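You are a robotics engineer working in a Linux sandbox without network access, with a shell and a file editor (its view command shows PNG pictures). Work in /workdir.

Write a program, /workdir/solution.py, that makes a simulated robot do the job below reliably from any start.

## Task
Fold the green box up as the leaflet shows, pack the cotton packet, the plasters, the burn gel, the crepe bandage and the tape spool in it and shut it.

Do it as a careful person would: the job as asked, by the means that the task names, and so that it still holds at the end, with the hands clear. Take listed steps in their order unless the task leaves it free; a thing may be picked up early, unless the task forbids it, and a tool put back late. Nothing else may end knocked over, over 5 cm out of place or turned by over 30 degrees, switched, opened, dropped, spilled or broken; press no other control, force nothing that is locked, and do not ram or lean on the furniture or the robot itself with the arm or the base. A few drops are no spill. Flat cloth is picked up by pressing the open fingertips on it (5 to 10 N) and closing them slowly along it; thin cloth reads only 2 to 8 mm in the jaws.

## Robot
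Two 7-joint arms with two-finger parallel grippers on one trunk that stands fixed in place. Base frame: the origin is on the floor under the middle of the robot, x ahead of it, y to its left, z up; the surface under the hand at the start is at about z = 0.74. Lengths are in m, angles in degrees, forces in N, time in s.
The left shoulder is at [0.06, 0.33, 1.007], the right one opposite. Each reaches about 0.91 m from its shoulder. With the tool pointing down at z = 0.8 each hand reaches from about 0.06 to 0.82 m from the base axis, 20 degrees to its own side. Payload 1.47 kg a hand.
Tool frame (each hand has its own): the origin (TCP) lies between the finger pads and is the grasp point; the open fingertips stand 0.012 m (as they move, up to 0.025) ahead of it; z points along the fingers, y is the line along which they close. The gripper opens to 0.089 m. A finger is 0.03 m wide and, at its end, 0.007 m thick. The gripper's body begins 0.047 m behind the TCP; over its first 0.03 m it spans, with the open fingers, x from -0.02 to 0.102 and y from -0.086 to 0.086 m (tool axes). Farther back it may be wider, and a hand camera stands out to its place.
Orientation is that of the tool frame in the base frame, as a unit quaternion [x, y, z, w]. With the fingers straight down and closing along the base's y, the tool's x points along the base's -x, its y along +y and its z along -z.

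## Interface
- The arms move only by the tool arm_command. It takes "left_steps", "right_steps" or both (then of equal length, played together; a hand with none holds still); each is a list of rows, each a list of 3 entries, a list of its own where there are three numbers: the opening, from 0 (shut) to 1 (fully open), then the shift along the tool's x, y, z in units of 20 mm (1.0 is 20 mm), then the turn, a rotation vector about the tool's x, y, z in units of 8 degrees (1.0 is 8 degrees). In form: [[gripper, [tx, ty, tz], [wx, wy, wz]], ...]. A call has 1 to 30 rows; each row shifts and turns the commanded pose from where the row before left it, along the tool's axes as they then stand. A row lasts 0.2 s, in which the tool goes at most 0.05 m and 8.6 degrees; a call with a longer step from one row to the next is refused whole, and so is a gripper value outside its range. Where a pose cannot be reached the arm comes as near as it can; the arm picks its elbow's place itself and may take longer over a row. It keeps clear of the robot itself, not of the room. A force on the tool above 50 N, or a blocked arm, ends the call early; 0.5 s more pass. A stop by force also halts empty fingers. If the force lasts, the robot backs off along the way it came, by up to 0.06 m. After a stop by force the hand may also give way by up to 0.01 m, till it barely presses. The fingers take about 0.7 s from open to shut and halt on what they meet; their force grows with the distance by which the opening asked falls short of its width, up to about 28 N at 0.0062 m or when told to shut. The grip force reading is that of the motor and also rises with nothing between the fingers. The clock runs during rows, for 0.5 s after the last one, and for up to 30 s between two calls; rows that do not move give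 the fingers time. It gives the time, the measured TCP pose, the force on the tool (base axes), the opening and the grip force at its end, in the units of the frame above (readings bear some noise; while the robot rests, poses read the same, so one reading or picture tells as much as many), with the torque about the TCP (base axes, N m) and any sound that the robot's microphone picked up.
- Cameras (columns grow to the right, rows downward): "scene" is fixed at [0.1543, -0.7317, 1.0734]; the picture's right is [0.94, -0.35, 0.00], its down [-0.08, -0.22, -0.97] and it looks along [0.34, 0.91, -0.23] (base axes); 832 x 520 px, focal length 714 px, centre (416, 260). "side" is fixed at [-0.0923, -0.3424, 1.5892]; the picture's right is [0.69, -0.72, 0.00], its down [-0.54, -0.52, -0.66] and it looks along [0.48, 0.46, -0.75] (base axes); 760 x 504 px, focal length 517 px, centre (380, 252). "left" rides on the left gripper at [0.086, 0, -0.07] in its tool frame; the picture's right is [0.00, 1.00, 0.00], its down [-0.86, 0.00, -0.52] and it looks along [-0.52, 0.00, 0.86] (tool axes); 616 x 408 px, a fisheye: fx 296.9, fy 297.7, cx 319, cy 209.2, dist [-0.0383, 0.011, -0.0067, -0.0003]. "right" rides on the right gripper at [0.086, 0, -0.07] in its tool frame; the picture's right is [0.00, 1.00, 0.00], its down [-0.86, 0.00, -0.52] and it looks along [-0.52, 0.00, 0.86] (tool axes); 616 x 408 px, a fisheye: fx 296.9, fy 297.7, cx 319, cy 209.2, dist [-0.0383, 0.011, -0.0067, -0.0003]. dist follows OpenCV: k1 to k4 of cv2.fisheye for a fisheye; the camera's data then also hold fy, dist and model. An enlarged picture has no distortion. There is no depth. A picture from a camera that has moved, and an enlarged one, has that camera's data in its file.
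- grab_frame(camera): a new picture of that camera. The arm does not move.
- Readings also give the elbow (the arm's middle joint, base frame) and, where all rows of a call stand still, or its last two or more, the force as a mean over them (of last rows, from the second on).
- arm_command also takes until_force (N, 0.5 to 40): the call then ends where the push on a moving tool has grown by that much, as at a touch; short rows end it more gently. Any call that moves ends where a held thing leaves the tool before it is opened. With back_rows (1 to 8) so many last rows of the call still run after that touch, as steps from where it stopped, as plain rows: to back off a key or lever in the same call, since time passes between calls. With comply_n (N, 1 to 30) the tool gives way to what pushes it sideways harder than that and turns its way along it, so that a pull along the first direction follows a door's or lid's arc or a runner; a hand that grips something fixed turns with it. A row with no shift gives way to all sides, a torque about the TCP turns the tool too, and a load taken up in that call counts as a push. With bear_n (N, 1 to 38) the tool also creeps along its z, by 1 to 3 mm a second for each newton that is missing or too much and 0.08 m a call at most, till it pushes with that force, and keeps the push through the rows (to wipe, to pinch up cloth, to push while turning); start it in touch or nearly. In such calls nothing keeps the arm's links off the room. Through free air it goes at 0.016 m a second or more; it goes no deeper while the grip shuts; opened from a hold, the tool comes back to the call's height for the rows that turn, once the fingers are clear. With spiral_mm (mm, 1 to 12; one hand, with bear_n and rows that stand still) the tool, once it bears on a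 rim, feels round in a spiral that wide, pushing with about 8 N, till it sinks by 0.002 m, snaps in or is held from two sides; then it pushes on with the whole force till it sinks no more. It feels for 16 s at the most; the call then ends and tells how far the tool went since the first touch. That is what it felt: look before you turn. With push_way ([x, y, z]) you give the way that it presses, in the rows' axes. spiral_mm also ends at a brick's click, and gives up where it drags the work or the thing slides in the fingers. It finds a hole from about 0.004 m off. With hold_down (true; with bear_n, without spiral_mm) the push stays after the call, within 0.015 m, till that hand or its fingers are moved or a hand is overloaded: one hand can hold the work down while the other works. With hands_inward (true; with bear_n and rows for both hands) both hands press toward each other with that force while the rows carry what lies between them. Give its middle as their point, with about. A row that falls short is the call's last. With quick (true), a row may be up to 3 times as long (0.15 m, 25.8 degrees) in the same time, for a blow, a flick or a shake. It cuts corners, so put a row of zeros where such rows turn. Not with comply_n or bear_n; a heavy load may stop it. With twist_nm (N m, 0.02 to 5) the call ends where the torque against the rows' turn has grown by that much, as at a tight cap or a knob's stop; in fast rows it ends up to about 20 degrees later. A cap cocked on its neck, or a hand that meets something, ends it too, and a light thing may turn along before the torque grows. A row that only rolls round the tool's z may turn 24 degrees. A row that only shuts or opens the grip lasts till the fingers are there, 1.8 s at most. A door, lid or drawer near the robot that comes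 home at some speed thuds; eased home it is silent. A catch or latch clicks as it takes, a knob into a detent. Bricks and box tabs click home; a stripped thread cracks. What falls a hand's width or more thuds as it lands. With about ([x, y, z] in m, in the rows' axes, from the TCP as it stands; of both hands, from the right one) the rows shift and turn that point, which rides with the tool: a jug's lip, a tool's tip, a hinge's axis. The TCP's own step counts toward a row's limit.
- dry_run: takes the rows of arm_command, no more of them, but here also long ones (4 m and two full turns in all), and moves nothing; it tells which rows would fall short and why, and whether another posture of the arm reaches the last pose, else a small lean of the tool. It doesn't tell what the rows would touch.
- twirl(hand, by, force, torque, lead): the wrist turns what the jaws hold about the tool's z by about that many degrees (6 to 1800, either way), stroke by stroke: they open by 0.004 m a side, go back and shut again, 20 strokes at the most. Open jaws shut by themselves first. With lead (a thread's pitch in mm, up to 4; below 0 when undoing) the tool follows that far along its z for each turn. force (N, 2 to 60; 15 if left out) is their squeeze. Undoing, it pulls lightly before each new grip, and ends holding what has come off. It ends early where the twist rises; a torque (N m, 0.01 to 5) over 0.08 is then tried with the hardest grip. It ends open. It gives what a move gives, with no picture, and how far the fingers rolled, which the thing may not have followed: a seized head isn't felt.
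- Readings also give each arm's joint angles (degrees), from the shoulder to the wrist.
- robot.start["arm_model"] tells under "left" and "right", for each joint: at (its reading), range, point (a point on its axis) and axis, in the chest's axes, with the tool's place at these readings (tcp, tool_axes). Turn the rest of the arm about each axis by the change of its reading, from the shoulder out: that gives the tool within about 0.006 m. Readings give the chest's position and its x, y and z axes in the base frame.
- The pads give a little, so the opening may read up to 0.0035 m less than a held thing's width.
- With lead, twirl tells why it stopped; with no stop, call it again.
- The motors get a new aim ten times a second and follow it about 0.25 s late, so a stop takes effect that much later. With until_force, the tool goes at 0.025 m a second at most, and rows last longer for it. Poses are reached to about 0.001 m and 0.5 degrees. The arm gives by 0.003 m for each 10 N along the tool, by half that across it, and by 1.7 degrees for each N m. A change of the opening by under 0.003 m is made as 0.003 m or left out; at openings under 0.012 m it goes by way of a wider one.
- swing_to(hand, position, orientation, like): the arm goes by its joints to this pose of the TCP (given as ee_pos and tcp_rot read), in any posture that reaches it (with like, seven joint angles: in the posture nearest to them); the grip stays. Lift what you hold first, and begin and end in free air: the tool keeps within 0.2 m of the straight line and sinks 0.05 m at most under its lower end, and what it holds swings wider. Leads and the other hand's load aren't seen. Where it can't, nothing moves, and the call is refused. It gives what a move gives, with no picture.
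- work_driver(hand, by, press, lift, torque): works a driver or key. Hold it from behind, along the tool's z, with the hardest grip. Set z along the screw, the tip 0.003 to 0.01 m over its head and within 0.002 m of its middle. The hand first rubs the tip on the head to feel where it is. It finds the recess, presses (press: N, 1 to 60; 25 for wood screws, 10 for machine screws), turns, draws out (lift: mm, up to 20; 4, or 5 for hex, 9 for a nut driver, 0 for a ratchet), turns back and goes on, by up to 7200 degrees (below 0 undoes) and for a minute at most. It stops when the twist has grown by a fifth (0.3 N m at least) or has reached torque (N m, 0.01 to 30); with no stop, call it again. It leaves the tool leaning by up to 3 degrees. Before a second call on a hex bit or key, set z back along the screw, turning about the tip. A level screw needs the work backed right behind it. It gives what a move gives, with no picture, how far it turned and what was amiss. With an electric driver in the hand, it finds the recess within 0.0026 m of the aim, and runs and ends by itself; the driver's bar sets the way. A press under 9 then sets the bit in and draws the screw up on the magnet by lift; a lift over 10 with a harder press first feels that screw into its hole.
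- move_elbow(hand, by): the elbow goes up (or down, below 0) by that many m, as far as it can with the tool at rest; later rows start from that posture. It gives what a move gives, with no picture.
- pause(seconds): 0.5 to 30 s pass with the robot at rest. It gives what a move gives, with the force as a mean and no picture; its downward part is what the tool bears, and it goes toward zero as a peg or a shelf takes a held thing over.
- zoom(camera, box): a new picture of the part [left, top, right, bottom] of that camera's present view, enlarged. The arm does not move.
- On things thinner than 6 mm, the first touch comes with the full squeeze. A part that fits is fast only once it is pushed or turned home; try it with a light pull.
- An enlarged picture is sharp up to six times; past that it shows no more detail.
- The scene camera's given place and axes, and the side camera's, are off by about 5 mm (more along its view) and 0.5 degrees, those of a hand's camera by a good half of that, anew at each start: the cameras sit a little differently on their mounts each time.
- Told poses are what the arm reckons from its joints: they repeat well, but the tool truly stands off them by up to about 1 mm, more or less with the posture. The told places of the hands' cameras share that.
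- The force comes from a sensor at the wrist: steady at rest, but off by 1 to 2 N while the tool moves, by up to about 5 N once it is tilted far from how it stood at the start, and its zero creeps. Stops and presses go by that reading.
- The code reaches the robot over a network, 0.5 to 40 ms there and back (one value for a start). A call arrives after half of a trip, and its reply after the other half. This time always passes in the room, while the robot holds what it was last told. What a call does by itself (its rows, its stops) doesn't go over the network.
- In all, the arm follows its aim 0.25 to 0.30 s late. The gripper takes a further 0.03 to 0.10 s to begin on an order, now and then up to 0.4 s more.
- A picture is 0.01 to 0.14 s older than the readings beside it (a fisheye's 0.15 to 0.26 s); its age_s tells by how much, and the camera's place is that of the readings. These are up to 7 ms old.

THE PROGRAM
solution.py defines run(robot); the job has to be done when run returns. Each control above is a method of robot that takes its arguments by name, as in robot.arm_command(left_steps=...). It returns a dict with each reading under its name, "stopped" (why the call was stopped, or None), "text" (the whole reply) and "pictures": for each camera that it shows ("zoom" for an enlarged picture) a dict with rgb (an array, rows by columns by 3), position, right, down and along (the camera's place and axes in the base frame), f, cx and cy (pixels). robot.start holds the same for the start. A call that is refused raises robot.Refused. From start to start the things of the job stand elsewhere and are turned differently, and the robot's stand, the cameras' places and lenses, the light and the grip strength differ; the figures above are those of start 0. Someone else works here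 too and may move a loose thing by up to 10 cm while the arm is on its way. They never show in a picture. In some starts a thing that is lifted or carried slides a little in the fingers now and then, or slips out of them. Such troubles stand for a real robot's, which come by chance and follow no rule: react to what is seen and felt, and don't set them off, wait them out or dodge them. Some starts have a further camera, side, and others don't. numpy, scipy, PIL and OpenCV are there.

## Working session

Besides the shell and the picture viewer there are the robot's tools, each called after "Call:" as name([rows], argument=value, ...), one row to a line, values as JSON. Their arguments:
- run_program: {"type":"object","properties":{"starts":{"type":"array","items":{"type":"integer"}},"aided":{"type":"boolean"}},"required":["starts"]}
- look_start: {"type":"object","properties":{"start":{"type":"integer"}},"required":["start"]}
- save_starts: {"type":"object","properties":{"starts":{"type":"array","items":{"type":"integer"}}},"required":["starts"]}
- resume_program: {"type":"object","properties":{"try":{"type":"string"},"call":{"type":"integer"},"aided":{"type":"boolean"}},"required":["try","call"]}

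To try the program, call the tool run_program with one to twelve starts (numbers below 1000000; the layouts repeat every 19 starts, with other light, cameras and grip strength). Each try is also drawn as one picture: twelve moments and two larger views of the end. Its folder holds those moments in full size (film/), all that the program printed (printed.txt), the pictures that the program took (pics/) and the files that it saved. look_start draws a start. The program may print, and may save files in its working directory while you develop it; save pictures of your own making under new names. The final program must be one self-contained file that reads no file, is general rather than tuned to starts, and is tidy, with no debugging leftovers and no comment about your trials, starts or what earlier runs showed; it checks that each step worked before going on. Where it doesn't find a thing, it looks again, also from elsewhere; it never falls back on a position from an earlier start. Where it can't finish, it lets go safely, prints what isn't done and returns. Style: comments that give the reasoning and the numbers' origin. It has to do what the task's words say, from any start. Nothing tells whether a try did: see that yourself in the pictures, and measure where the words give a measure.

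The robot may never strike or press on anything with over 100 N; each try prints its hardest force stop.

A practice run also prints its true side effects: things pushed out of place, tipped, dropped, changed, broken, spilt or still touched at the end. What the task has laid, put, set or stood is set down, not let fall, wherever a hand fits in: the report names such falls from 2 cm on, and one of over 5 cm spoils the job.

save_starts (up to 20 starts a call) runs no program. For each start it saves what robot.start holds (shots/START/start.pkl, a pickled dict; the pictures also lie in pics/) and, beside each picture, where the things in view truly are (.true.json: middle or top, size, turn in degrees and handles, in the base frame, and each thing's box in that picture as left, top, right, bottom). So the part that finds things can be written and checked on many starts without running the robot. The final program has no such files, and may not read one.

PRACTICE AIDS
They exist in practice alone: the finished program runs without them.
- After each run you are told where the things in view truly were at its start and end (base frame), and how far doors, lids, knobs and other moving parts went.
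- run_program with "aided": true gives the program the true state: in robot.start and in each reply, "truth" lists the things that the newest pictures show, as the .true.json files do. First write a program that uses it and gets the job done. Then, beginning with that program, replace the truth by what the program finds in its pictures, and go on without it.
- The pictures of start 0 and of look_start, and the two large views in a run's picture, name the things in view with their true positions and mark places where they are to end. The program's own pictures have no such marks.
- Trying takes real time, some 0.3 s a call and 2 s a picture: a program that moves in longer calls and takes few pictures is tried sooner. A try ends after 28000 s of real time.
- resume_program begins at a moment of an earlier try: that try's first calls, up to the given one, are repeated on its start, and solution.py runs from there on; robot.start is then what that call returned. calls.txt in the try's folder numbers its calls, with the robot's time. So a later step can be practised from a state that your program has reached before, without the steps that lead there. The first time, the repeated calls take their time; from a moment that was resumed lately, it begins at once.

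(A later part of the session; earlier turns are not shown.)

```bash
cd /workdir && cat src/p5_work.py dev/harness.py; cat st.sh mv.sh
```

```text
# ---------------------------------------------------------------------------------------------------------------
# Working in the box's frame

# Yaws as seen from a hand's own side; the wrists have most room between these two.
AHEAD = 180  # the camera points ahead and the jaws close along v
OUTWARD = 265  # the camera points away from the other hand and the jaws close along u


def pose(u, v, z, yaw, lean=(0, 0), opening=0.0, at=(0, 0, 0)):
    """A pose in the box frame. The hand's top leans toward (u, v) by lean; at is the tool point put there."""
    tilt = (-lean[1], lean[0])
    return np.array([*(np.array([u, v, z]) - tool_axes(yaw, *tilt) @ at), yaw, *tilt, opening])


def shifted(start, u=0.0, v=0.0, z=0.0, opening=None):
    return np.array([*(start[:3] + (u, v, z)), *start[3:6], start[6] if opening is None else opening])


def watching(hand):
    """Where an idle hand is out of the way and sees the box."""
    return pose(80, hand * 200, 170, hand * AHEAD, opening=30)


class Bench:
    """Knows where the box is and how it is folded, and moves the hands relative to it."""

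    def __init__(self, robot):
        self.arms = Arms(robot)
        self.state = {"x": 400.0, "y": 0.0, "yaw": 0.0, "table": TABLE, "tipped": 0,
                      **dict.fromkeys(PANELS, 0.0), **dict.fromkeys(MOUNTS, 0.0)}
        self.creases = {}  # name: (the angle at which a folded crease should rest, by how much it may differ)
        self.views = []
        self.place = None  # (x, y, yaw) where the box should be for the present step
        self.retries = 0  # of the present step; checks that only secure a margin for later steps ease with each
        self.load = None  # the good that the right hand carries

    def to_base(self, local):
        turn, origin = about_z(self.state["yaw"]), [self.state[key] for key in ("x", "y", "table")]
        return np.array([*(turn @ local[:3] + origin), local[3] + self.state["yaw"], *(turn[:2, :2] @ local[4:6]), local[6]])

    def to_box(self, base):
        turn, origin = about_z(self.state["yaw"]), [self.state[key] for key in ("x", "y", "table")]
        return np.array([*((base[:3] - origin) @ turn), base[3] - self.state["yaw"], *(base[4:6] @ turn[:2, :2]), base[6]])

    def aim(self, hand):
        return self.to_box(self.arms.aim[hand])

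    def here(self, hand):
        return self.to_box(self.arms.measured(hand))

    def force(self, hand):
        return self.arms.force(hand) @ about_z(self.state["yaw"])

    def move_both(self, ways, **options):
        return self.arms.move({hand: [self.to_base(p) for p in np.atleast_2d(way)] for hand, way in ways.items()}, **options)

    def move(self, hand, way, **options):
        return self.move_both({hand: way}, **options)

    def safe_height(self):
        """35 mm over the box's highest point, and over a standing wall in any case."""
        top = max(face[:, 2].max() for face in faces(self.state, np.zeros(3)).values()) - self.state["table"]
        return max(top, WALL + CARD) + 35

    def travel(self, goals):
        self.arms.travel({hand: self.to_base(goal) for hand, goal in goals.items()}, self.state["table"] + self.safe_height())

    def is_in_place(self, slack=1.0):
        """Whether the box is where it should be. The arms' reach leaves about 20 mm and 6 degrees of play."""
        x, y, yaw = self.place
        return np.hypot(self.state["x"] - x, self.state["y"] - y) < 20 * slack and abs(self.state["yaw"] - yaw) < 6 * slack

    def approach(self, goals, anywhere=False):
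        """Go to poses next to the card, with a last look from just above them: the box may have been moved."""
        for _ in range(4):
            self.travel(goals)
            self.look()
            self.arms.settle(goals)
            if not (anywhere or self.is_in_place()):
                raise Mishap("the box has been moved")
            if all(np.linalg.norm((self.aim(hand) - goal)[:2]) < 10 for hand, goal in goals.items()):
                ways = {hand: [shifted(goal, z=self.aim(hand)[2] - goal[2]), goal] for hand, goal in goals.items()}
                self.move_both(ways, speed=120)
                return
        raise Mishap("the box keeps moving")

    def hold(self, hand, contact, force):
        """Press on the card at contact, then shed the side load that would shift the box on letting go."""
        corner = 12 * abs(tool_axes(*contact[3:6])[2, 0])  # a leaning finger touches with its corner first
        self.move(hand, shifted(contact, z=corner - 0.3 * force), speed=40)  # the arm gives 0.3 mm/N
        for _ in range(3):
            error = self.force(hand) - (0, 0, force)
            if np.abs(error).max() < 2.5:
                break
            self.move(hand, shifted(self.aim(hand), *np.clip(0.55 * error, -6, 6)))  # arm, pads and card: 0.55 mm/N
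        if self.force(hand)[2] < force / 2:
            raise Mishap(f"the {SIDE[hand]} hand has no hold on the box")

    def let_go(self, hand):
        """Unload a pressing hand slowly and where it is, so that it does not flick the card, and lift it."""
        rest = np.array([*self.here(hand)[:3], *self.aim(hand)[3:]])
        self.move(hand, [*blend(self.aim(hand), rest, 4), *(shifted(rest, z=z) for z in (1, 3, 8, 25))])

    def expect(self, angles, spread=3.0):
        self.creases.update({name: (angle, spread) for name, angle in angles.items()})
        self.state.update(angles)

    def take_views(self):
        self.arms.pause(0.5)  # a fisheye picture is up to 0.26 s old
        self.views = [self.arms.view(hand) for hand in HANDS]

    def fit_views(self, guess, angles):
        """Fit from this guess and these rest angles; the result is kept if most of the outline agrees with it."""
        creases = {name: (angles.get(name, angle), spread) for name, (angle, spread) in self.creases.items()}
        state, agreement = fit(self.views, {**guess, **{name: angle for name, (angle, _) in creases.items()}},
                               {"x": 5, "y": 5, "yaw": 2, **{name: spread for name, (_, spread) in creases.items()}})
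        if agreement > 0.7:
            self.state, self.creases = state, creases
        return agreement > 0.7

    def look(self, doubts=()):
        """Measure the box anew. The doubts are other ways in which the creases last worked on may have ended."""
        for lookout in (None, *OVERVIEWS):
            if lookout:
                self.arms.travel({LEFT: lookout[LEFT]} if self.load else lookout, self.state["table"] + self.safe_height())
            self.take_views()
            for search in (False, True):
                guess = self.state
                for _ in range(2):
                    if doubts:
                        guess = search_angles(self.views, {**guess, **{name: self.state[name] for name in doubts[0]}}, doubts)
                    if search:
                        guess = search_place(self.views, guess, np.arange(-45, 46, 3.0))
                    elif doubts:
                        guess = fit(self.views, guess, {"x": 5, "y": 5, "yaw": 2}, (16, 10, 6))[0]
                if self.fit_views(guess, {name: guess[name] for doubt in doubts[:1] for name in doubt}):
                    return
        raise GiveUp("the box is not to be seen as it should be")

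    def find_blank(self):
        """Find the flat blank, and use it as a gauge for how the hand cameras sit on their mounts.

        A mounting error turns with the hand and the blank does not, so views at opposite yaws tell them apart.
        """
        for hand in HANDS:
            self.arms.swing(hand, OVERVIEWS[0][hand])
        for overview in OVERVIEWS * 2:
            self.arms.travel(overview, TABLE)
            self.take_views()
            views, free = self.views, {"x": 10, "y": 10, "yaw": 3, **MOUNTS}
            turns = np.arange(-180, 180, 4.0) - self.state["yaw"]
            state, agreement = fit(views, search_place(views, self.state, turns), free)
            if agreement < 0.7:
                continue
            self.state = state
            for yaw, v in ((OUTWARD - 170, 30), (OUTWARD, 70)):
                self.travel({LEFT: pose(190, v, 110, yaw, opening=OPEN),
                             RIGHT: pose(-20, -v - 30, 110, 20 - yaw, opening=OPEN)})
                self.take_views()
                views = views + self.views
            self.state, agreement = fit(views, state, free)
            if agreement > 0.85:
                return
        raise GiveUp("the flat green box was not found")


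def overview(x, y_left, y_right, z, yaw):
    return {hand: np.array([x, y, TABLE + z, hand * yaw, 0, 0, OPEN]) for hand, y in ((LEFT, y_left), (RIGHT, y_right))}


# Poses in the base frame from which the two cameras cover the table within the arms' common reach.
OVERVIEWS = [overview(440, 270, -10, 220, AHEAD), overview(440, 270, 30, 190, 255), overview(380, 300, -60, 300, 130)]




# ======================= development harness =======================
import json, time
LOG=open('log.txt','w'); MOVES=open('moves.txt','w'); STEPS=open('steps.txt','w'); LOOKS=open('looks.txt','w')
RESUME=None; SETTLE=False; STOP_AFTER=None; TRIES=None; SNAP=(); ERR=None; ERRN=999
def fmt(*a): return ' '.join(str(np.round(x,1).tolist()) if isinstance(x,(np.ndarray,float,np.floating)) else str(x) for x in a).replace(', ',',').replace('-0.0,','0,').replace('.0,',',').replace('.0]',']')
def log(*a): print(fmt(*a),file=LOG,flush=True); print(fmt(*a),file=MOVES,flush=True)
_print=print
def print(*a,**k):
    _print(*a,**k)
    if 'file' not in k: log('>>',*[str(x)[:200] for x in a])
AB=lambda n:''.join(w[0] for w in n.split()).upper() if ' ' in n else n.upper()
TN=lambda n:'green box '+n.replace('wing','lid wing').replace('flap','lid flap')
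def plain(x):
    if isinstance(x,dict): return {k:plain(v) for k,v in x.items()}
    if isinstance(x,(list,tuple)): return type(x)(plain(v) for v in x)
    return x.tolist() if hasattr(x,'tolist') else x
class Spy:
    def __init__(s,r): s.r=r; s.start=r.start; s.Refused=r.Refused; s.n=0; s.T={}; s.seen={}; s.job=None; s.note(r.start); s.low={}; s.moved={}
    def note(s,r):
        for t in r.get('truth',[]):
            o=s.T.get(t['name'])
            if o and 'centre' in t and 'centre' in o and (t['name'] in GOODS or t['name'] in ('goods board',)):
                d=np.subtract(t['centre'],o['centre'])*1000
                if np.abs(d).max()>12: _print(fmt('   moved',t['name'],d,t.get('tilt')),file=MOVES,flush=True)
            s.T[t['name']]=t; s.seen[t['name']]=s.n
    def __getattr__(s,name):
        def call(**k):
            r=getattr(s.r,name)(**k); s.n+=1; s.note(r); j=s.job
            if name in('arm_command','swing_to') and j:
                old=j.arms.reading; j.arms.reading=r; out=[]
                for h in HANDS:
                    q=np.array(r[SIDE[h]+'_joint angles']); m=np.minimum(q-[-175,-116,-175,-3,-175,-95,-175],np.array([175,118,175,181,175,178,175])-q)
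                    a=j.arms.aim[h]; j.arms.aim[h]=np.r_[a[:6],k[SIDE[h]+'_steps'][-1][0]*OPEN if SIDE[h]+'_steps' in k else a[6]]
                    if SIDE[h]+'_steps' in k or k.get('hand')==SIDE[h]: out+=[SIDE[h][0].upper(),j.here(h)[:3],'F',j.force(h),f"g{j.arms.width(h):.1f}/{r[SIDE[h]+'_grasp_force']}",'J'+str(q.round().astype(int).tolist())]
                    elif np.abs(j.force(h)).max()>3: out+=['other',j.force(h),'J'+str(q.round().astype(int).tolist())]
                    j.arms.aim[h]=a
                    if (m<[12,12,12,2,12,12,12]).any() and s.low.get(h)!=j.k: s.low[h]=j.k; log('JOINT',s.n,SIDE[h],q.round())
                j.arms.reading=old
                for n in PANELS:
                    t=s.T.get(TN(n),{}).get('now')
                    if t is not None and abs(t-s.moved.get(n,0))>2.5: out.append(f'{AB(n)}={t:.0f}'); s.moved[n]=t
                if j.k==10:
                    a,b,c=(s.T.get(TN(n),{}).get('now',0) for n in ('front wall','wall top','inner wall'))
                    if a+b+c>250: out+=['tab',WALL*heading(a)*(-1,1)+WALL_TOP*heading(a+b)*(-1,1)+INNER_WALL*heading(a+b+c)*(-1,1),np.array([a,b,c]),[s.n-s.seen[TN(n)] for n in ('front wall','wall top','inner wall')]]
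                t=s.T.get('green box',{})
                if 'centre' in t:
                    b=np.r_[np.array(t['centre'])*1000-(0,0,741),t['yaw']+90]
                    if np.abs(b-s.moved.get('box',0)).max()>1.5: out+=['box',b]; s.moved['box']=b
                _print(fmt(f'#{s.n}',r['clock'],*out,(r['stopped'] or '')[11:70]),file=MOVES,flush=True)
            if r.get('heard'): log('   heard',s.n,r['heard'])
            return r
        return call
_view=Arms.view
def view(s,hand,grey=None):
    v=_view(s,hand,grey); v.n=s.robot.n; v.poses={h:s.measured(h) for h in HANDS}; j=s.robot.job
    _print(repr(plain(dict(n=v.n,hand=hand,k=j.k,poses=v.poses,state=j.state,creases=j.creases,eye=v.eye,truth={n:{**t,'age':v.n-s.robot.seen[n]} for n,t in s.robot.T.items()}))),file=LOOKS,flush=True)
    return v
Arms.view=view
_fit=fit; AGREE=[0]
def fit(*a,**k):
    r=_fit(*a,**k); AGREE[0]=r[1]; return r
_fg=find_good
def find_good(view,state,guises,floor,centre,reach):
    import sys; r=_fg(view,state,guises,floor,centre,reach); who=sys._getframe(1).f_code.co_name
    if who!='stowed' or r[0]>.42: log('  '+{'search_good':'hover' if reach==130 else 'search','is_held':'held','stowed':'stowed?'}.get(who,'top'),int(100*r[0]),np.array(r[1:4]),r[4][1:3],float(floor))
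    return r
class Done(Exception): pass
class Dev(Packer):
    k=0
    def report(s,tag):
        r=s.arms.robot; T=r.T; st=s.state; out=[]; fr=panel_frames(st)
        if 'green box' in T and 'centre' in T['green box']:
            E=[fr['floor'][1]-np.array(T['green box']['centre'])*1000] if r.n-r.seen['green box']<4 else []
            for n in ('back wall','front wall','left side','right side')[:1 if st['tipped'] else 4]:
                if r.n-r.seen.get(TN(n),-9)<4 and 'pivot' in T[TN(n)]: E.append(fr[n][0][:,:2]@PANELS[n][1]+fr[n][1]-np.array(T[TN(n)]['pivot'])*1000)
            if E: out+=['err',np.r_[np.mean(E,0)[:2],st['yaw']-T['green box']['yaw']-90]]
        for n in PANELS:
            t=T.get(TN(n),{}).get('now') if r.n-r.seen.get(TN(n),-9)<4 else None
            if abs(st[n]-s.la.get(n,0))>4 or (t is not None and abs(t-st[n])>4): out.append(f"{AB(n)}={st[n]:.0f}"+(f"({t:.0f})" if t is not None else '')); s.la[n]=st[n]
        log(' ',tag,r.n,np.array([st['x'],st['y'],st['yaw']]).round(),f'q{AGREE[0]:.2f}',*out)
    def look(s,*a,**k):
        try: super().look(*a,**k)
        finally: s.report('look')
        s.la['n']=s.la.get('n',0)+1
        if ERR is not None and s.la['n']<=ERRN:
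            for key,e in zip(('x','y','yaw'),ERR): s.state[key]+=e
    def find_blank(s):
        if RESUME: return
        super().find_blank(); s.report('blank'); log('  mounts',np.array([s.state[k] for k in MOUNTS]))
    def snap(s,name,cams=('scene','side'),rad=220):
        r=s.arms.robot; ims=[]
        for c in cams:
            try: p=r.start['pictures'].get(c) or r.grab_frame(camera=c)['pictures'][c]
            except r.Refused: continue
            d=s.to_base(pose(30,0,40,0))[:3]/1000-p['position']; z=d@p['along']
            x,y=p['cx']+p['f']*(d@p['right'])/z,p['cy']+p['f']*(d@p['down'])/z; q=p['f']*rad/1000/z; H,W=p['rgb'].shape[:2]
            i=r.zoom(camera=c,box=[int(b) for b in (max(x-q,0),max(y-q*.7,0),min(x+q,W),min(y+q*.7,H))])['pictures']['zoom']['rgb']
            ims.append(cv2.resize(i,(int(i.shape[1]*400/i.shape[0]),400),interpolation=cv2.INTER_AREA))
        cv2.imwrite(f's{r.n:03d}_{name}.jpg',((np.hstack(ims)[...,::-1]/255.)**0.65*255).astype(np.uint8))
    def insist(s,what,step,*a,**k):
        s.k+=1
        if RESUME and s.k<RESUME['k']: return
        if STOP_AFTER and s.k>STOP_AFTER: raise Done
        extra={n:v for n,v in vars(s).items() if n not in('arms','views','la','k','grey')}
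        _print(repr(plain(dict(k=s.k,what=what,n=s.arms.robot.n,aim=s.arms.aim,zero=s.arms.zero,extra=extra))),file=STEPS,flush=True)
        log(s.k,what,'#%d'%s.arms.robot.n,'t%.0f'%s.arms.reading['clock'])
        if TRIES: k['tries']=TRIES
        try: super().insist(what,step,*a,**k)
        except GiveUp: s.snap('fail'); raise
        if s.k in SNAP: s.snap(str(s.k))
_run=run; _Packer=Packer
def run(robot):
    global Packer
    spy=Spy(robot)
    def make(r):
        j=Dev(r); j.la={}; spy.job=j
        if RESUME:
            vars(j).update(RESUME['extra']); spy.n=RESUME['n']
            j.arms.aim={h:np.array(v) for h,v in RESUME['aim'].items()}; j.arms.zero={h:np.array(v) for h,v in RESUME['zero'].items()}
            if SETTLE: j.arms.settle(HANDS)
        return j
    Packer=make; t0=time.time()
    try: _run(spy)
    except Done: pass
    log('end',spy.n,'real %.0f'%(time.time()-t0))
#!/bin/bash
# st.sh run step [lines]: the moves of one step
d=$(ls -d /workdir/runs/$1* | head -1); awk -v k=$2 '/^[0-9]+ /{on=($1==k)} on' $d/moves.txt | sed 's/ J\[[^]]*\]//g; s/^\(#[0-9]*\) [0-9.]* /\1 /' | cut -c1-200 | head -${3:-100}
#!/bin/bash
# mv.sh run from to [j]
d=$(ls -d /workdir/runs/$1* | head -1); awk -v a=$2 -v b=$3 '/^#/{n=substr($1,2)+0} n>=a&&n<=b' $d/moves.txt | if [ -z "$4" ]; then sed 's/ J\[[^]]*\]//g'; else cat; fi | cut -c1-230
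```

```bash
cd /workdir && ls runs/127_start2004 runs/127_start2004/film; ./st.sh 127_start2004 19 70; sed -n 372,400p runs/127_start2004/calls.txt | cut -c1-150
```

```text
runs/127_start2004:
calls.txt
film
film.png
log.txt
looks.txt
moves.txt
pics
printed.txt
s853_fail.jpg
solution.py
steps.txt

runs/127_start2004/film:
00_0s.png
01_41s.png
02_83s.png
03_127s.png
04_191s.png
05_263s.png
06_363s.png
07_506s.png
08_694s.png
09_811s.png
10_949s.png
11_1087s.png
19 packing the cotton packet #355 t522
#356 R [56.2,-264.4,200.5] F [0.2,-0.9,0] g88.7/0.0 
#357 R [57.5,-263.9,200.6] F [0.3,-1.2,-0.2] g88.7/0.0 
#358 R [58.6,-265.2,200.2] F [0.1,0.1,0] g88.7/0.1 
  search 79 [505.6,-78.1,-79.5] (51,24) 9.0
#362 R [59.1,-231.8,99.5] F [0.4,0,-0.1] g20.1/0.1 
  hover 78 [505.7,-78.7,-79.5] (51,24) 9.0
#365 R [114.3,-233.9,67.5] F [-0.2,0.1,-0.2] g26.0/0.0 
#366 R [114,-233.4,32.5] F [0,0.2,0.2] g26.0/0.1 row 20 (right hand): the force on the tool changed by as mu
  top 78 [505.6,-78.8,-79.4] (51,24) 8.5
  top 41 [497.2,-80.3,-80.4] (51,24) 8.5
  top 67 [487.9,-82,101.6] (24,51) -18.5
#367 R [113.8,-233.9,42.4] F [0,0.1,0.1] g66.0/0.0 
#368 R [114,-234,20.7] F [-0.1,0.2,0.2] g66.0/0.2 
#369 R [114.1,-234,21] F [0,0.3,-0.1] g56.7/0.0 
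#370 R [114,-234,20.5] F [-0.1,0.2,0.1] g53.9/0.0 
#371 R [114,-234,20.1] F [-0.1,0.2,0.3] g51.2/1.2 
#372 R [113.9,-234,20.7] F [-0.3,0.2,-0.1] g48.4/2.7 
   moved cotton packet [0,0,36] 0
#373 R [114.1,-234.1,56.8] F [0.1,0.5,0.1] g48.4/2.1 
   moved cotton packet [-135,61,0] 0
#374 R [-20.6,-172.3,57] F [0.2,0.2,-0.1] g48.4/2.7 
  look 377 [392,156,0] q0.96 err [2.2,1,0.3]
  held 57 [370.3,-17.4,0.1] (51,24) 45.0
   moved cotton packet [1,22,23] 0
#379 R [-20.5,-152.5,79.9] F [-0.1,0.1,-0.2] g48.4/2.6 
   moved cotton packet [6,24,-52] 51
#380 R [-21,-20.1,79.1] F [0,-0.2,0] g47.1/0.1 row 6 (right hand): the held thing left the tool; the comma
>> Trouble with packing the cotton packet: it slipped out of the fingers
#381 L [-42.6,238.9,206.1] F [-0.3,-0.1,-0.3] g42.5/0.0 
#382 R [-21,-20.3,79.5] F [-0.2,0.2,0] g59.2/0.0 
#383 L [-43.1,238.6,261.4] F [-0.2,0.1,-0.6] g42.5/0.1 
#384 R [-21.1,-20.1,261.2] F [-0.1,0.4,-0.2] g59.2/0.0 
#385 L [49,134,249.3] F [-0.1,-0.1,-0.5] g42.5/0.0 
#386 R [47.1,-186.4,252.4] F [-0.1,0.5,-0.4] g59.2/0.0 
#387 R [55.1,-265.7,200.3] F [0.1,0,0.8] g88.3/0.0 
#388 R [56.2,-265.8,200.1] F [-0.1,-0.4,0.4] g88.3/0.0 
#389 L [-1.3,238.9,212.2] F [-0.1,-0.2,0.1] g88.7/0.1 
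#390 R [57.2,-265.9,200.1] F [0,0.3,0] g88.3/0.1 
  search 54 [380.3,22.5,-6.3] (51,24) 9.0
#393 R [-66.7,-134.2,99.5] F [0.4,0.1,-0.2] g20.1/0.0 
  hover 46 [378.9,30.5,172.7] (51,24) 9.0
#396 R [-68.6,-124.9,99.4] F [0,-0.1,0.1] g20.1/0.0 
  hover 48 [378.6,29.8,173] (51,24) 9.0
#399 R [-68.7,-125.1,100.9] F [0,0,-0.1] g20.5/0.0 
  hover 48 [378.7,29.3,172.9] (51,24) 9.0
#402 R [-0.2,-0.3,130.9] F [0,0.2,0] g88.7/0.0 
  look 407 [391,155,0] q0.98 err [1.3,-1,0.2]
  top 57 [372.7,39.6,176.6] (24,51) 3.0
#408 R [-74.3,-114.2,99.2] F [-0.2,-0.1,0] g20.1/0.1 
  hover 46 [379.3,27.6,172.9] (51,24) 9.0
#411 R [-67.8,-126.6,99.3] F [0,0.2,0] g20.1/0.0 
  hover 47 [378.9,29.7,172.8] (51,24) 9.0
#414 R [-67.4,-125,100.9] F [-0.2,-0.2,-0.1] g20.1/0.1 
  hover 48 [378.7,29.7,172.9] (51,24) 9.0
#417 R [28.3,-273.5,200.9] F [-0.2,-0.1,0.2] g88.7/0.0 
  search 33 [395.4,-75.2,-172.8] (51,24) 9.0
#420 R [-31.7,-133.9,218.8] F [0.1,-0.3,0.5] g88.7/0.0 
  search 50 [376.8,29.7,172.9] (51,24) 9.0
#423 R [-69.6,-124.2,99.9] F [0,-0.1,0] g19.5/0.0 
  hover 47 [378.9,29.5,172.9] (51,24) 9.0
#426 R [-67.5,-124.9,100.5] F [0.1,0.1,0] g19.5/0.1 
  hover 49 [378.8,29.6,172.8] (51,24) 9.0
#429 R [-67.6,-124.7,99.3] F [0,-0.3,0] g19.5/0.0 
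  hover 49 [378.6,29.6,172.8] (51,24) 9.0
#432 R [26.8,-415.1,220] F [-0.3,0.3,0.4] g88.7/0.0 
  search 60 [386.8,-16.4,-5.6] (24,51) 9.0
#435 R [-60.3,-172,100] F [0.1,-0.2,0.1] g19.5/0.1 
  hover 45 [378.6,22,-6] (51,24) 9.0
#438 R [-67.9,-131.3,100] F [0,0.1,0] g19.5/0.1 
372 546.2 s arm_command
373 547.2 s arm_command
374 549.9 s arm_command
375 551.0 s pause
376 551.0 s grab_frame
377 551.1 s grab_frame
378 551.5 s grab_frame
379 552.6 s arm_command
380 554.2 s arm_command
381 555.5 s arm_command
382 556.8 s arm_command
383 558.0 s arm_command
384 560.5 s arm_command
385 562.0 s swing_to
386 563.1 s swing_to
387 564.5 s arm_command
388 565.4 s swing_to
389 568.6 s arm_command
390 569.6 s arm_command
391 570.6 s pause
392 570.7 s grab_frame
393 574.0 s arm_command
394 575.0 s pause
395 575.1 s grab_frame
396 576.4 s arm_command
397 577.4 s pause
398 577.5 s grab_frame
399 578.7 s arm_command
400 579.8 s pause
```

```bash
cd /workdir && cat src/p6_fold.py
```

```text
# ---------------------------------------------------------------------------------------------------------------
# Folding. A crease keeps about two thirds of what it is bent beyond 11 degrees, so a wall that is to stand
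# upright by itself is bent to about 160 degrees and held there for a while. The pads grip the card too well to
# slide on it, so every fingertip follows the arc of the spot that it touches.

# Places (x, y, yaw) to which the box is brought so that both arms reach the panels that come next.
PLACE = ("x", "y", "yaw")
FOR_SIDES, FOR_FRONT, FOR_BACK, FOR_PACKING = (400, 205, -14), (435, 175, -7), (265, 195, -2), (390, 155, 0)
EDGE_PUSH = 10  # the push on a cut edge at which a pad's friction overcomes a fresh crease
PIN = 27  # the force with which the other hand pins the card, so that it does not slide under that push


class Crease:
    """Poses for the pad of an open hand's outer finger, in the upright plane across a crease."""

    def __init__(self, point, bearing, yaw):
        self.point, self.out, self.yaw = np.array(point), heading(bearing), yaw
        self.outer = np.sign(tool_axes(yaw)[:2, 1] @ self.out)

    def pad(self, out, z, lean=3, opening=OPEN):
        return pose(*(self.point + self.out * out), z, self.yaw, lean * self.out, opening, (0, self.outer * opening / 2, 0))


def front_point(wall, top, distance):
    """(u, z) of the point that far beyond the front wall's upper crease, with its two creases at these angles."""
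    return np.array([-HALF_DEPTH, CARD / 2]) + (WALL * heading(wall) + distance * heading(wall + top)) * (-1, 1)


def tipped_point(u, z, angle):
    """(u, z) of a point of the tray when the tray is tipped up about the back wall's crease."""
    return np.array([HALF_DEPTH, CARD / 2]) + about_z(-angle)[:2, :2] @ (u - HALF_DEPTH, z - CARD / 2)


def far_pad(u, z, lean, opening, v=0):
    """The left hand with its jaws along u, leaning toward the robot, and the tip of its far pad at (u, z)."""
    return pose(u, v, z, 270, (-lean, 0), opening, (0, opening / 2, 0))


class Folder(Bench):
    def insist(self, what, step, *arguments, tries=8):
        """Repeat a step, which returns whether its result is right, till it is."""
        for retries in range(tries):
            self.retries = retries
            try:
                if step != self.bring and not self.is_in_place():
                    self.bring(self.place)
                if step(*arguments):
                    return
                print(f"Not right yet: {what}.")
            except Mishap as mishap:
                print(f"Trouble with {what}: {mishap}")
                self.withdraw()
        raise GiveUp(f"{what} failed")

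    def withdraw(self):
        """Release whatever the jaws pinch, lift both hands straight up, and set the arms' postures anew."""
        loose = {hand: shifted(self.here(hand), opening=min(self.arms.width(hand) + 12, OPEN)) for hand in HANDS}
        height = max(self.safe_height() + 50, 220)  # a swing may sink by 50 mm
        for hand, start in loose.items():
            with suppress(Mishap):
                self.move(hand, start)
        for hand in sorted(HANDS, key=lambda each: -loose[each][2]):  # the hand that holds the card down goes last
            with suppress(Mishap):
                self.move(hand, shifted(loose[hand], z=max(height - loose[hand][2], 0)), speed=100)
        for hand in sorted(HANDS, key=lambda each: -each * loose[each][1]):
            self.arms.swing(hand, overview(440, 290, -30, height, AHEAD)[hand])

    def check(self, doubts=()):
        """Lift both hands off the card and look at what it does by itself."""
        self.travel({hand: self.aim(hand) for hand in HANDS})
        self.look(doubts)

    def bring(self, place, lower=False):
        """Move the box to a place, by its right side once that stands."""
        self.place = place
        return self.slide_box(lower) if self.state["right side"] > 80 else self.drag_blank()

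    def take_along(self, hands):
        """Move the hands that have hold of the box so that the box comes to its place."""
        held, ways = {hand: self.aim(hand) for hand in hands}, {hand: [] for hand in hands}
        for between in blend([self.state[key] for key in PLACE], self.place, 4):
            self.state.update(zip(PLACE, between))
            for hand in hands:
                ways[hand].append(self.to_base(held[hand]))
        self.arms.move(ways, speed=80, turn=15, carrying=True)

    def drag_blank(self):
        """The fingertips grip the card better than the table does, and two hands far apart can turn it as well."""
        contacts = {LEFT: pose(160, 50, CARD, OUTWARD),
                    RIGHT: pose(-20, -120 if self.state["right side"] < 5 else -20, CARD, -AHEAD)}
        self.approach({hand: shifted(contact, z=12) for hand, contact in contacts.items()}, anywhere=True)
        for hand, contact in contacts.items():
            self.hold(hand, contact, 8)
        self.take_along(HANDS)
        for hand in HANDS:
            self.let_go(hand)
        self.check()
        return self.is_in_place(0.6)

    def slide_box(self, lower=False):
        """Slide the box to its place by its standing right side; with lower, turn a tipped tray back onto its floor."""
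        def grip(angle, opening=0):
            """To keep its camera off the lid, the hand leans 15 degrees less than a tipped tray, or turns round."""
            if self.state["lid"] > 15:
                return pose(-25, -HALF_WIDTH, 32, 0, opening=opening)
            u, z = tipped_point(0, 32, angle)
            return pose(u, -HALF_WIDTH, z, -AHEAD, (angle - 15 * self.state["tipped"], 0), opening)

        tip = self.state["back wall"] * self.state["tipped"]
        self.approach({LEFT: watching(LEFT), RIGHT: grip(tip, 32)}, anywhere=True)
        self.move(RIGHT, grip(tip))
        self.take_along([RIGHT])
        if lower and tip:
            self.move(RIGHT, [grip(a) for a in np.linspace(tip, 0, 5)[1:]], speed=60, turn=20, carrying=True)
            self.state["tipped"] = 0
            self.expect({"back wall": 39})
            self.expect({"lid": 0}, 1)
        self.move(RIGHT, shifted(self.aim(RIGHT), opening=32))
        self.check()
        return self.is_in_place(0.5)

    def lift_edge(self, hand, crease, length, angle, push):
        """Raise a flat panel by friction: a pad presses its cut edge toward the crease and rises with it.

        No fingertip gets under card that lies flat. Returns the radius at which the pad is aimed in the end.
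        """
        for _ in range(4):
            radius, reached = length - 6, 0
            self.move(hand, [crease.pad(length + 8, 12), crease.pad(length + 8, -1.5), crease.pad(radius, -1.5),
                             crease.pad(radius, 3)], speed=40)
            for step in (np.degrees(3 / length), *np.linspace(0, angle, 5)[1:]):
                pressed = self.force(hand) @ (*(crease.out * cosd(reached)), sind(reached))
                if pressed < 2 and reached > 5:
                    break
                radius, reached = max(length - 24, radius - np.clip(0.6 * (push - pressed), -2, 5)), step
                sag = np.clip(self.aim(hand)[2] - self.here(hand)[2], 0, 5)
                self.move(hand, crease.pad(radius * cosd(step), radius * sind(step) + sag), speed=40)
            if self.force(hand)[:2] @ crease.out > 2 and reached == angle:
                return radius
            self.move(hand, [crease.pad(*(length + 8) * heading(reached)), crease.pad(length + 8, 0.6 * length * sind(reached)),
                             crease.pad(length + 8, 8)], speed=100)
        raise Mishap("the card's edge slips off the pad")

    def loosen(self, hand, crease, length, angle):
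        """Lift a panel and let it down again: its edge then stays about a fingertip's height off the table."""
        radius = self.lift_edge(hand, crease, length, angle, EDGE_PUSH)
        way = [crease.pad(*r * heading(share * angle))
               for share, r in ((0.75, radius + 6), (0.5, length - 2), (0.3, length + 3))]
        self.move(hand, [*way, crease.pad(length + 7, 8)], speed=40)

    def bend_up(self, name, hand, crease, length, contact, bend, seconds):
        """Lift a panel off the table, then fold it to the angle bend and hold it there.

        The other hand pins the card at contact, leaning outward so that the two grippers' bodies stay apart.
        """
        self.approach({hand: crease.pad(length + 8, 15), -hand: shifted(contact, z=17)})
        self.hold(-hand, contact, PIN)
        if self.state[name] < 15:
            self.loosen(hand, crease, length, 48)  # it springs back to about 18 degrees
        # From 120 degrees on, a side's ears wedge on the flat card and must be given time to yield.
        angles = [a for a in (*range(10, 120, 15), *range(120, 180, 3)) if a < bend] + [bend]
        # While the panel is still flat its edge would lock on the pad, so the tip only works inward as it rises.
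        arc = [crease.pad(*(np.interp(a, [10, 45], [0.91, 0.78]) * length * heading(a) + (0, CARD / 2)),
                          np.interp(a, [0, 30], [25, 30]), np.interp(a, [50, 110], [OPEN, 30])) for a in angles]
        self.expect({name: 0.65 * (bend - 15)}, 5)
        self.move(hand, [crease.pad(length + 5, 5, 25), *arc], speed=60)
        self.arms.pause(seconds)
        self.move(hand, [crease.pad(-20, length - 8, 30, 30), crease.pad(20, length + 11, 20, 30)], speed=80)
        self.let_go(-hand)

    def raise_side(self, hand):
        name, ears = f"{SIDE[hand]} side", [f"{SIDE[hand]} {end} ear" for end in ("front", "back")]
        contact = pose(0, -55 if hand == LEFT else 35, CARD, -hand * OUTWARD, (0, -hand * 21))
        crease = Crease((0, hand * HALF_WIDTH), hand * 90, hand * AHEAD)
        self.bend_up(name, hand, crease, SIDE_WALL, contact, bend=163, seconds=10)
        # A full bend leaves the ears splayed by about 35 degrees. Each degree that the side lacks takes 4 off that,
        # so they show a shortfall better than the side itself, and it cannot be mended once they are folded in.
        self.expect(dict.fromkeys(ears, -35), 5)
        self.check([{name: a, **dict.fromkeys(ears, e)} for a in range(0, 121, 10) for e in (0, -15, -35)])
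        return 80 < self.state[name] < 110 and np.mean([self.state[ear] for ear in ears]) < -22 + 4 * self.retries

    def swing_ear(self, hand, end, contact, force):
        """Sweep an ear inward with the shut fingers, 46 mm from its upright crease; end is -1 in front, 1 behind."""
        def beside(angle):
            along, behind = heading(angle) * (end, -hand), heading(angle)[::-1] * (end, hand)
            tips = np.array([end * EAR_HINGE, hand * (HALF_WIDTH + 1.2)]) + 46 * along + 16.5 * behind
            return pose(*tips, 10, hand * AHEAD, 8 * behind)  # 16.5 mm is the radius of the shut fingers

        name = f"{SIDE[hand]} {'back' if end > 0 else 'front'} ear"
        self.approach({hand: beside(-60), -hand: shifted(contact, z=17)})
        self.hold(-hand, contact, force)
        self.move(hand, [beside(a) for a in np.linspace(-45, 168, 15)], speed=80)
        self.arms.pause(1)
        self.move(hand, [beside(a) for a in np.linspace(150, 80, 4)], speed=100)
        self.let_go(-hand)
        self.expect({name: 89}, 4)
        if end < 0:
            self.expect({f"{SIDE[hand]} side": 86}, 4)
        self.check([{name: a} for a in range(-45, 76, 15)])
        return self.state[name] > 70

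    def fold_front_ear(self, hand):
        return self.swing_ear(hand, -1, pose(30, -hand * 33, CARD, -hand * OUTWARD, (5, -hand * 20)), 20)

    def fold_back_ear(self, hand):
        if hand == LEFT:
            return self.swing_ear(hand, 1, pose(160, -70, CARD, -AHEAD, (0, -15)), PIN)
        return self.swing_ear(hand, 1, pose(215, 45, CARD, OUTWARD, (0, 21)), PIN)

    def square_sides(self):
        """Folding the ears has pushed the sides outward, which lifts the ears into the inner wall's way."""
        def beside(v):
            return {hand: pose(0, hand * (v + 15), 30, 90 + 180 * hand, (0, 4 * hand), OPEN) for hand in HANDS}

        self.approach(beside(HALF_WIDTH + 19))
        self.move_both(beside(HALF_WIDTH), speed=30)
        self.move_both(beside(HALF_WIDTH + 14))
        self.expect({"left side": 91, "right side": 91}, 4)
        self.check()
        return all(abs(self.state[f"{SIDE[hand]} side"] - 93) < 6 + 2 * self.retries for hand in HANDS)

    FLOOR_HOLD = pose(55, -25, CARD, -90, (22, -10))  # the right hand, leaning away from the front wall
    FRONT, STRIP = Crease((-HALF_DEPTH, 0), 180, 270), WALL_TOP + INNER_WALL
    FRONT_DOUBTS = [{"front wall": a, "wall top": b} for a in range(0, 91, 10) for b in range(0, 111, 12)]

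    def front_edge(self):
        return front_point(self.state["front wall"], self.state["wall top"], self.STRIP)

    def lift_front(self):
        """Curl the front strip up by its edge, so far that the edge stays a finger's length over the table."""
        length = WALL + self.STRIP

        def at_edge(wall, top, back=0):
            u, z = front_point(wall, top, self.STRIP - 2.5)
            return self.FRONT.pad(-HALF_DEPTH - u - 4 + back, z - 2)  # 4 mm deep keeps the pad pressing

        self.approach({LEFT: self.FRONT.pad(length + 7, 15), RIGHT: shifted(self.FLOOR_HOLD, z=17)})
        self.hold(RIGHT, self.FLOOR_HOLD, PIN)
        self.loosen(LEFT, self.FRONT, length, 32)
        self.lift_edge(LEFT, self.FRONT, length, 26, 0.8 * EDGE_PUSH)  # loosened, the creases take less
        self.expect({"front wall": 17, "wall top": 22}, 6)
        self.move(LEFT, [at_edge(*w) for w in ((16, 42), (22, 55), (36, 52))], speed=40)
        self.arms.pause(2)
        self.move(LEFT, [at_edge(22, 40, 4), at_edge(17, 25, 18)], speed=80)
        self.let_go(RIGHT)
        self.check(self.FRONT_DOUBTS)
        return self.front_edge()[1] > 35

    def crease_front(self):
        """Push the strip near its edge: the front wall rises till it meets the ears, then the rest folds over."""
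        def pushing(wall, top, back=0):
            lean, opening = np.interp(wall + top, [90, 150], [3, 15]), np.interp(wall + top, [90, 150], [OPEN, 30])
            if wall + top < 90:  # the strip still overhangs, so its edge bears on the pad
                u, z = front_point(wall, top, self.STRIP) - (0, 12)
            else:
                u, z = front_point(wall, top, self.STRIP - 12)
            return self.FRONT.pad(-HALF_DEPTH - u + back, z, lean, opening)

        wall, top = self.state["front wall"], self.state["wall top"]
        self.approach({LEFT: pushing(wall, top, 14), RIGHT: shifted(self.FLOOR_HOLD, z=17)})
        self.hold(RIGHT, self.FLOOR_HOLD, PIN)
        wall, top = self.state["front wall"], self.state["wall top"]
        loaded = top + 10  # the upper creases give by that much before the wall rises
        self.expect({"front wall": 50, "wall top": 40}, 6)
        self.move(LEFT, [pushing(wall, top, 1), *(pushing(a, loaded) for a in np.linspace(wall + 5, 91, 8)),
                         *(pushing(91, b) for b in np.linspace(loaded, 80, 6)[1:])], speed=50, turn=20)
        self.arms.pause(4)
        self.move(LEFT, [pushing(80, 68), pushing(65, 55), pushing(50, 40, 4), pushing(50, 40, 16)], speed=80)
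        self.let_go(RIGHT)
        self.check(self.FRONT_DOUBTS)
        return self.state["front wall"] > 38 and self.state["wall top"] > 28

    def roll_front(self):
        """Roll the inner wall over the ears, pinch it flat against the front wall and press its tabs home."""
        def rolling(wall, bend, radius=42):
            """The far fingertip on the inner wall, with the two upper creases bent by that much together."""
            lean = np.interp(wall + bend, [90, 146, 166, 201, 221, 243], [10, 25, 25, 14, 4, -6])
            top = np.interp(bend, [0, 77, 102, 146], [0, 67, 72, 98])  # the first crease's share
            u, z = front_point(wall, top, WALL_TOP) + about_z(-wall - bend)[:2, :2] @ (-radius, -CARD / 2)
            if wall + bend + lean < 180:  # the back of the tip touches, 7 mm nearer to the edge than its pad
                return pose(u - 7 * cosd(wall + bend), 0, z + 7 * sind(wall + bend), 270, (-lean, 0), 64, (0, 32 + 7, 0))
            span, rise = (u + CARD / 2, z) - front_point(wall, 0, 0)  # the near finger stays just outside the front wall
            return far_pad(u, z, lean, max(span / cosd(lean), span * cosd(lean) + rise * sind(lean)) + 3)

        def at_rest():
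            return self.state["front wall"], self.state["wall top"] + self.state["inner wall"]

        self.approach({LEFT: shifted(rolling(*at_rest(), 39), u=-14, z=4), RIGHT: shifted(self.FLOOR_HOLD, z=17)})
        self.hold(RIGHT, self.FLOOR_HOLD, PIN)
        wall, bend = at_rest()
        raised = min(bend + 16, max(bend, 105))  # bent farther before the wall stands, its edge would meet the floor
        self.move(LEFT, [*(rolling(*w) for w in np.linspace((wall, bend, 39), (91, raised, 42), 7)),
                         *(rolling(91, b) for b in np.arange(158, raised + 4, -9.4)[::-1])], speed=40, turn=20)

        # Pinched low down, the tabs are driven over the floor to their slots; pinched higher, they jam on it.
        z = min(self.here(LEFT)[2], 18)
        for u, lean in ((-68, 6), (-71, 3), (-73, 0)):
            self.move(LEFT, pose(u, 0, z, 270, (lean, 0)), speed=25, turn=15)
        flat = self.arms.width(LEFT) < 13  # three layers of card; a jammed wall reads 16 or more

        # The inner finger keeps the wall pressed flat while the jaws open, and drags it down into the slots.
        u, _, z = self.here(LEFT)[:3] + (0.1 * self.force(LEFT)[0], 0, 0)
        for du, dz, opening in ((-6, -4, 0), (-7.5, -6, 14), (-7.5, -9, 14), (0, -7, 26)):
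            self.move(LEFT, pose(u + du, 0, z + dz, 270, opening=opening), speed=15)
        self.move(LEFT, pose(u, 0, 66, 270, opening=26))
        if flat:
            self.move(LEFT, [pose(u, 0, 66, 270), pose(u, 0, 62, 270)])
            self.move(LEFT, pose(u + 2, 0, WALL - 8, 270), speed=30)  # 11 mm under the wall's top makes about 27 N
        self.let_go(LEFT)
        self.let_go(RIGHT)
        self.expect({"front wall": 90, "wall top": 92, "inner wall": 87})
        self.expect({"left side": 91, "right side": 91}, 1)
        self.check([{"front wall": 51, "wall top": a, "inner wall": b} for a, b in ((40, 0), (45, 15), (55, 35), (55, 60))])
        return flat and self.state["front wall"] > 82

    def tip_tray(self):
        """Fold the back crease by tipping the tray up, so that lid and wings still lie flat for their turn."""
        def against(angle, depth):
            u, z = tipped_point(-HALF_DEPTH - CARD / 2 + depth, 33, angle)
            return pose(u, -45, z, -AHEAD, (-4, -min(15, angle / 4)), OPEN, (15, 0, 0))

        contact = pose(215, 45, CARD, OUTWARD, (0, 21))
        self.approach({LEFT: shifted(contact, z=17), RIGHT: against(0, -10)})
        self.hold(LEFT, contact, PIN)
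        self.move(RIGHT, against(0, 4), speed=60)
        self.move(RIGHT, [against(a, np.interp(a, [50, 89], [4, 2])) for a in np.linspace(0, 89, 10)], speed=60)
        self.arms.pause(8)
        self.move(RIGHT, [against(*w) for w in ((80, 2), (70, 1), (60, 0), (52, -2), (52, -25))], speed=60)
        self.let_go(LEFT)
        self.state["tipped"] = 1
        self.expect({"back wall": 42})
        self.check([{"back wall": a} for a in range(0, 61, 6)])
        return self.state["back wall"] > 30

    def raise_wing(self, hand):
        name = f"{SIDE[hand]} wing"
        contact = pose(215, -65 if hand == LEFT else 45, CARD, -hand * OUTWARD, (0, -hand * 21))
        crease = Crease((215, hand * WING_HINGE), hand * 90, hand * AHEAD)  # abreast of the wing's straight edge
        self.bend_up(name, hand, crease, WING, contact, bend=154, seconds=10)
        self.check([{name: a} for a in range(0, 121, 10)])
        return 87 - self.retries < self.state[name] < 105  # a wing that leans outward would land on the side wall

    def raise_flap(self):
        """Only to about 55 degrees: its spring against the inner wall is all that will keep the lid shut."""
        contact = pose(195, -38, CARD, -OUTWARD, (-5, -20))
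        self.bend_up("flap", LEFT, Crease((FLAP_HINGE, 38), 0, 270), FLAP, contact, bend=105, seconds=1)
        self.check([{"flap": a} for a in range(0, 91, 10)])
        return self.state["flap"] > 42

    def plan(self):
        """The leaflet's steps up to where the lid goes down, each as (what, method, arguments)."""
        return [
            ("bringing the blank into reach", self.bring, FOR_SIDES),
            *((f"raising the {SIDE[hand]} side", self.raise_side, hand) for hand in HANDS),
            ("bringing the front into reach", self.bring, FOR_FRONT),
            *((f"folding in the {SIDE[hand]} front ear", self.fold_front_ear, hand) for hand in (RIGHT, LEFT)),
            ("squaring the sides", self.square_sides),
            ("lifting the front strip", self.lift_front),
            ("creasing the front wall", self.crease_front),
            ("locking the inner wall", self.roll_front),
            ("bringing the back into reach", self.bring, FOR_BACK),
            *((f"folding in the {SIDE[hand]} back ear", self.fold_back_ear, hand) for hand in HANDS),
            ("folding the back wall", self.tip_tray),
            *((f"raising the {SIDE[hand]} wing", self.raise_wing, hand) for hand in HANDS),
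            ("creasing the flap", self.raise_flap),
            ("setting the tray down", self.bring, FOR_PACKING, True),
        ]
```

View /workdir/runs/127_start2004/s853_fail.jpg

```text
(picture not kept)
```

```bash
cd /workdir && for d in runs/1[0-2][0-9]_*; do [ -f $d/log.txt ] && awk -v d=$d '/^[0-9]+ /{k=$1} /hover/{ if ($2<58) print d,k,$2,$3,$4}' $d/log.txt; done | sed 's/runs\///' | awk '{key=$1" "$2; c[key]++; if(c[key]<=3) print}' | head -60
```

```text
103_start17 19 49 [369.4,67.3,174.9] (51,24)
103_start17 19 50 [369.1,66.8,174.6] (51,24)
103_start17 19 50 [368.5,66.7,174.7] (51,24)
104_start17 24 46 [385.7,208.2,-190] (48,18)
104_start17 24 45 [386.3,208.3,-190] (48,18)
104_start17 24 45 [386.5,208.3,-190] (48,18)
127_start2004 19 46 [378.9,30.5,172.7] (51,24)
127_start2004 19 48 [378.6,29.8,173] (51,24)
127_start2004 19 48 [378.7,29.3,172.9] (51,24)
```

```bash
cd /workdir && ./st.sh 103_start17 19 400 | grep -v '^#' | head -30; echo ...; ./st.sh 104_start17 24 600 | grep -v '^#' | head -50; ls runs/103_start17 runs/104_start17; cat runs/103_start17/printed.txt | head -12
```

```text
19 packing the cotton packet #353 t510
  search 91 [473.3,-77.7] (51,24) 0.4
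  hover 93 [473.5,-77.7,-86.5] (51,24) 0.4
  top 8.9 [473.4,-77.6]
   moved cotton packet [0,0,37] 0
   moved cotton packet [-107,57,-1] 0
  look 376 [391,154,-0] q0.99 err [0.4,-0.1,-0.4] FW=88(90) WT=91(94) IW=87(86) BW=39(38) FLAP=58 LS=92(91) LFE=89 LBE=89 LW=90 RS=92(91) RFE=89 RBE=89(89) RW=90(93)
  held 64 [0,-1.5]
   moved cotton packet [2,87,21] 1
   moved cotton packet [3,16,-49] 90
  DROP cotton packet box [-21,-86] -> [-19.4,-71.2] z 29.0 tilt 90 yaw -6.0 age 0
>> Trouble with packing the cotton packet: test drop
  search 62 [355.1,119.6] (51,24) 0.4
  hover 59 [371.4,52.4,174.6] (51,24) 0.4
  hover 49 [369.4,67.3,174.9] (51,24) 0.4
>> Trouble with packing the cotton packet: it is no longer where it was
  search 62 [355.2,119.7] (51,24) 0.4
  hover 59 [371.3,52.2,174.3] (51,24) 0.4
  hover 50 [369.1,66.8,174.6] (51,24) 0.4
>> Trouble with packing the cotton packet: it is no longer where it was
  search 62 [354.3,120.8] (51,24) 0.4
  hover 59 [373.3,52.3,175.9] (51,24) 0.4
  hover 50 [368.5,66.7,174.7] (51,24) 0.4
>> Trouble with packing the cotton packet: it is no longer where it was
  look 450 [391,153,0] q0.93 err [0.9,-0.9,0.2]
  stowed? cotton packet 59 [-24.1,-105.1,3]
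  search 62 [355.2,120.2] (51,24) 0.4
  hover 59 [373.4,51.9,175.8] (51,24) 0.4
  hover 49 [369,69.2,174.2] (51,24) 0.4
>> Trouble with packing the cotton packet: it is no longer where it was
...
24 packing the tape spool #816 t1190
  search 66 [377.5,-61.7]
  hover 95 [377.9,-62.1,-190] (48,18) 0.5
  top 9.5 [377.9,-62.1]
   moved tape spool [0,0,37] 0
   moved tape spool [59,48,-1] 0
  look 837 [394,158,-0] q1.00 err [-0.5,1.5,-0.3]
  held 55 [-1,1.5]
   moved tape spool [-2,74,22] 0
   moved tape spool [-3,-11,-52] 90
  DROP tape spool box [43,-98] -> [37.9,-108.7] z 24.0 tilt 90 yaw -1.0 age 0
>> Trouble with packing the tape spool: test drop
  search 7 [426.4,38]
  look 862 [395,156,0] q0.92 err [1,-0.8,0.3]
  search 47 [353.9,209.5]
  hover 46 [385.7,208.2,-190] (48,18) 0.5
  hover 45 [386.3,208.3,-190] (48,18) 0.5
  hover 45 [386.5,208.3,-190] (48,18) 0.5
  search 0 [160.5,-379.8]
  search 48 [357.2,207.3]
  hover 45 [355,208.5,-190] (48,18) 0.5
  hover 44 [353.8,209.2,-190] (48,18) 0.5
  hover 45 [354.4,208.8,-190] (48,18) 0.5
  search 0 [161.8,-518.4]
>> Trouble with packing the tape spool: it is nowhere to be seen
  search 4 [427.4,38.2]
  look 907 [395,156,0] q0.96 err [1.1,-0.5,0.3]
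  search 46 [353,209.7]
  hover 45 [385.7,208,-190] (48,18) 0.5
  hover 46 [353.7,208.7,-190] (48,18) 0.5
  hover 46 [385.8,208.3,-190] (48,18) 0.5
  search 0 [161.5,-379.1]
  search 47 [358,207.4]
  hover 46 [355.3,208.5,-190] (48,18) 0.5
  hover 46 [355,208.3,-190] (48,18) 0.5
  hover 46 [355.2,208.2,-190] (48,18) 0.5
  search 0 [160.6,-520.1]
>> Trouble with packing the tape spool: it is nowhere to be seen
  search 4 [427,38.4]
  look 952 [395,156,0] q0.95 err [1.1,-0.8,0.4]
  search 47 [353,210.1]
  hover 45 [386,208.6,-190] (48,18) 0.5
  hover 45 [353.3,208.4,-190] (48,18) 0.5
  hover 47 [355.5,208.1,-190] (48,18) 0.5
  search 0 [159.3,-380]
  search 49 [358.3,207.1]
  hover 46 [355,208.2,-190] (48,18) 0.5
  hover 45 [354.1,208.5,-190] (48,18) 0.5
  hover 45 [354.6,208.9,-190] (48,18) 0.5
  search 0 [160.2,-519.4]
runs/103_start17:
calls.txt
film.png
log.txt
looks.txt
moves.txt
printed.txt
s383_drop.jpg
s551_fail.jpg
solution.py
steps.txt

runs/104_start17:
calls.txt
film
film.png
log.txt
looks.txt
moves.txt
pics
printed.txt
s1193_fail.jpg
s383_drop.jpg
s450_drop.jpg
s532_drop.jpg
s599_drop.jpg
s844_drop.jpg
solution.py
steps.txt
Trouble with packing the cotton packet: test drop
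Trouble with packing the cotton packet: it is no longer where it was
Trouble with packing the cotton packet: it is no longer where it was
Trouble with packing the cotton packet: it is no longer where it was
Trouble with packing the cotton packet: it is no longer where it was
Trouble with packing the cotton packet: it is no longer where it was
Trouble with packing the cotton packet: the fingers find no room beside it
Trouble with packing the cotton packet: it is no longer where it was
Stopped: packing the cotton packet failed. Not done: packing the cotton packet; packing the plasters; making room for the burn gel; packing the burn gel; packing the crepe bandage; packing the tape spool; checking the packed goods; shutting the lid.
```

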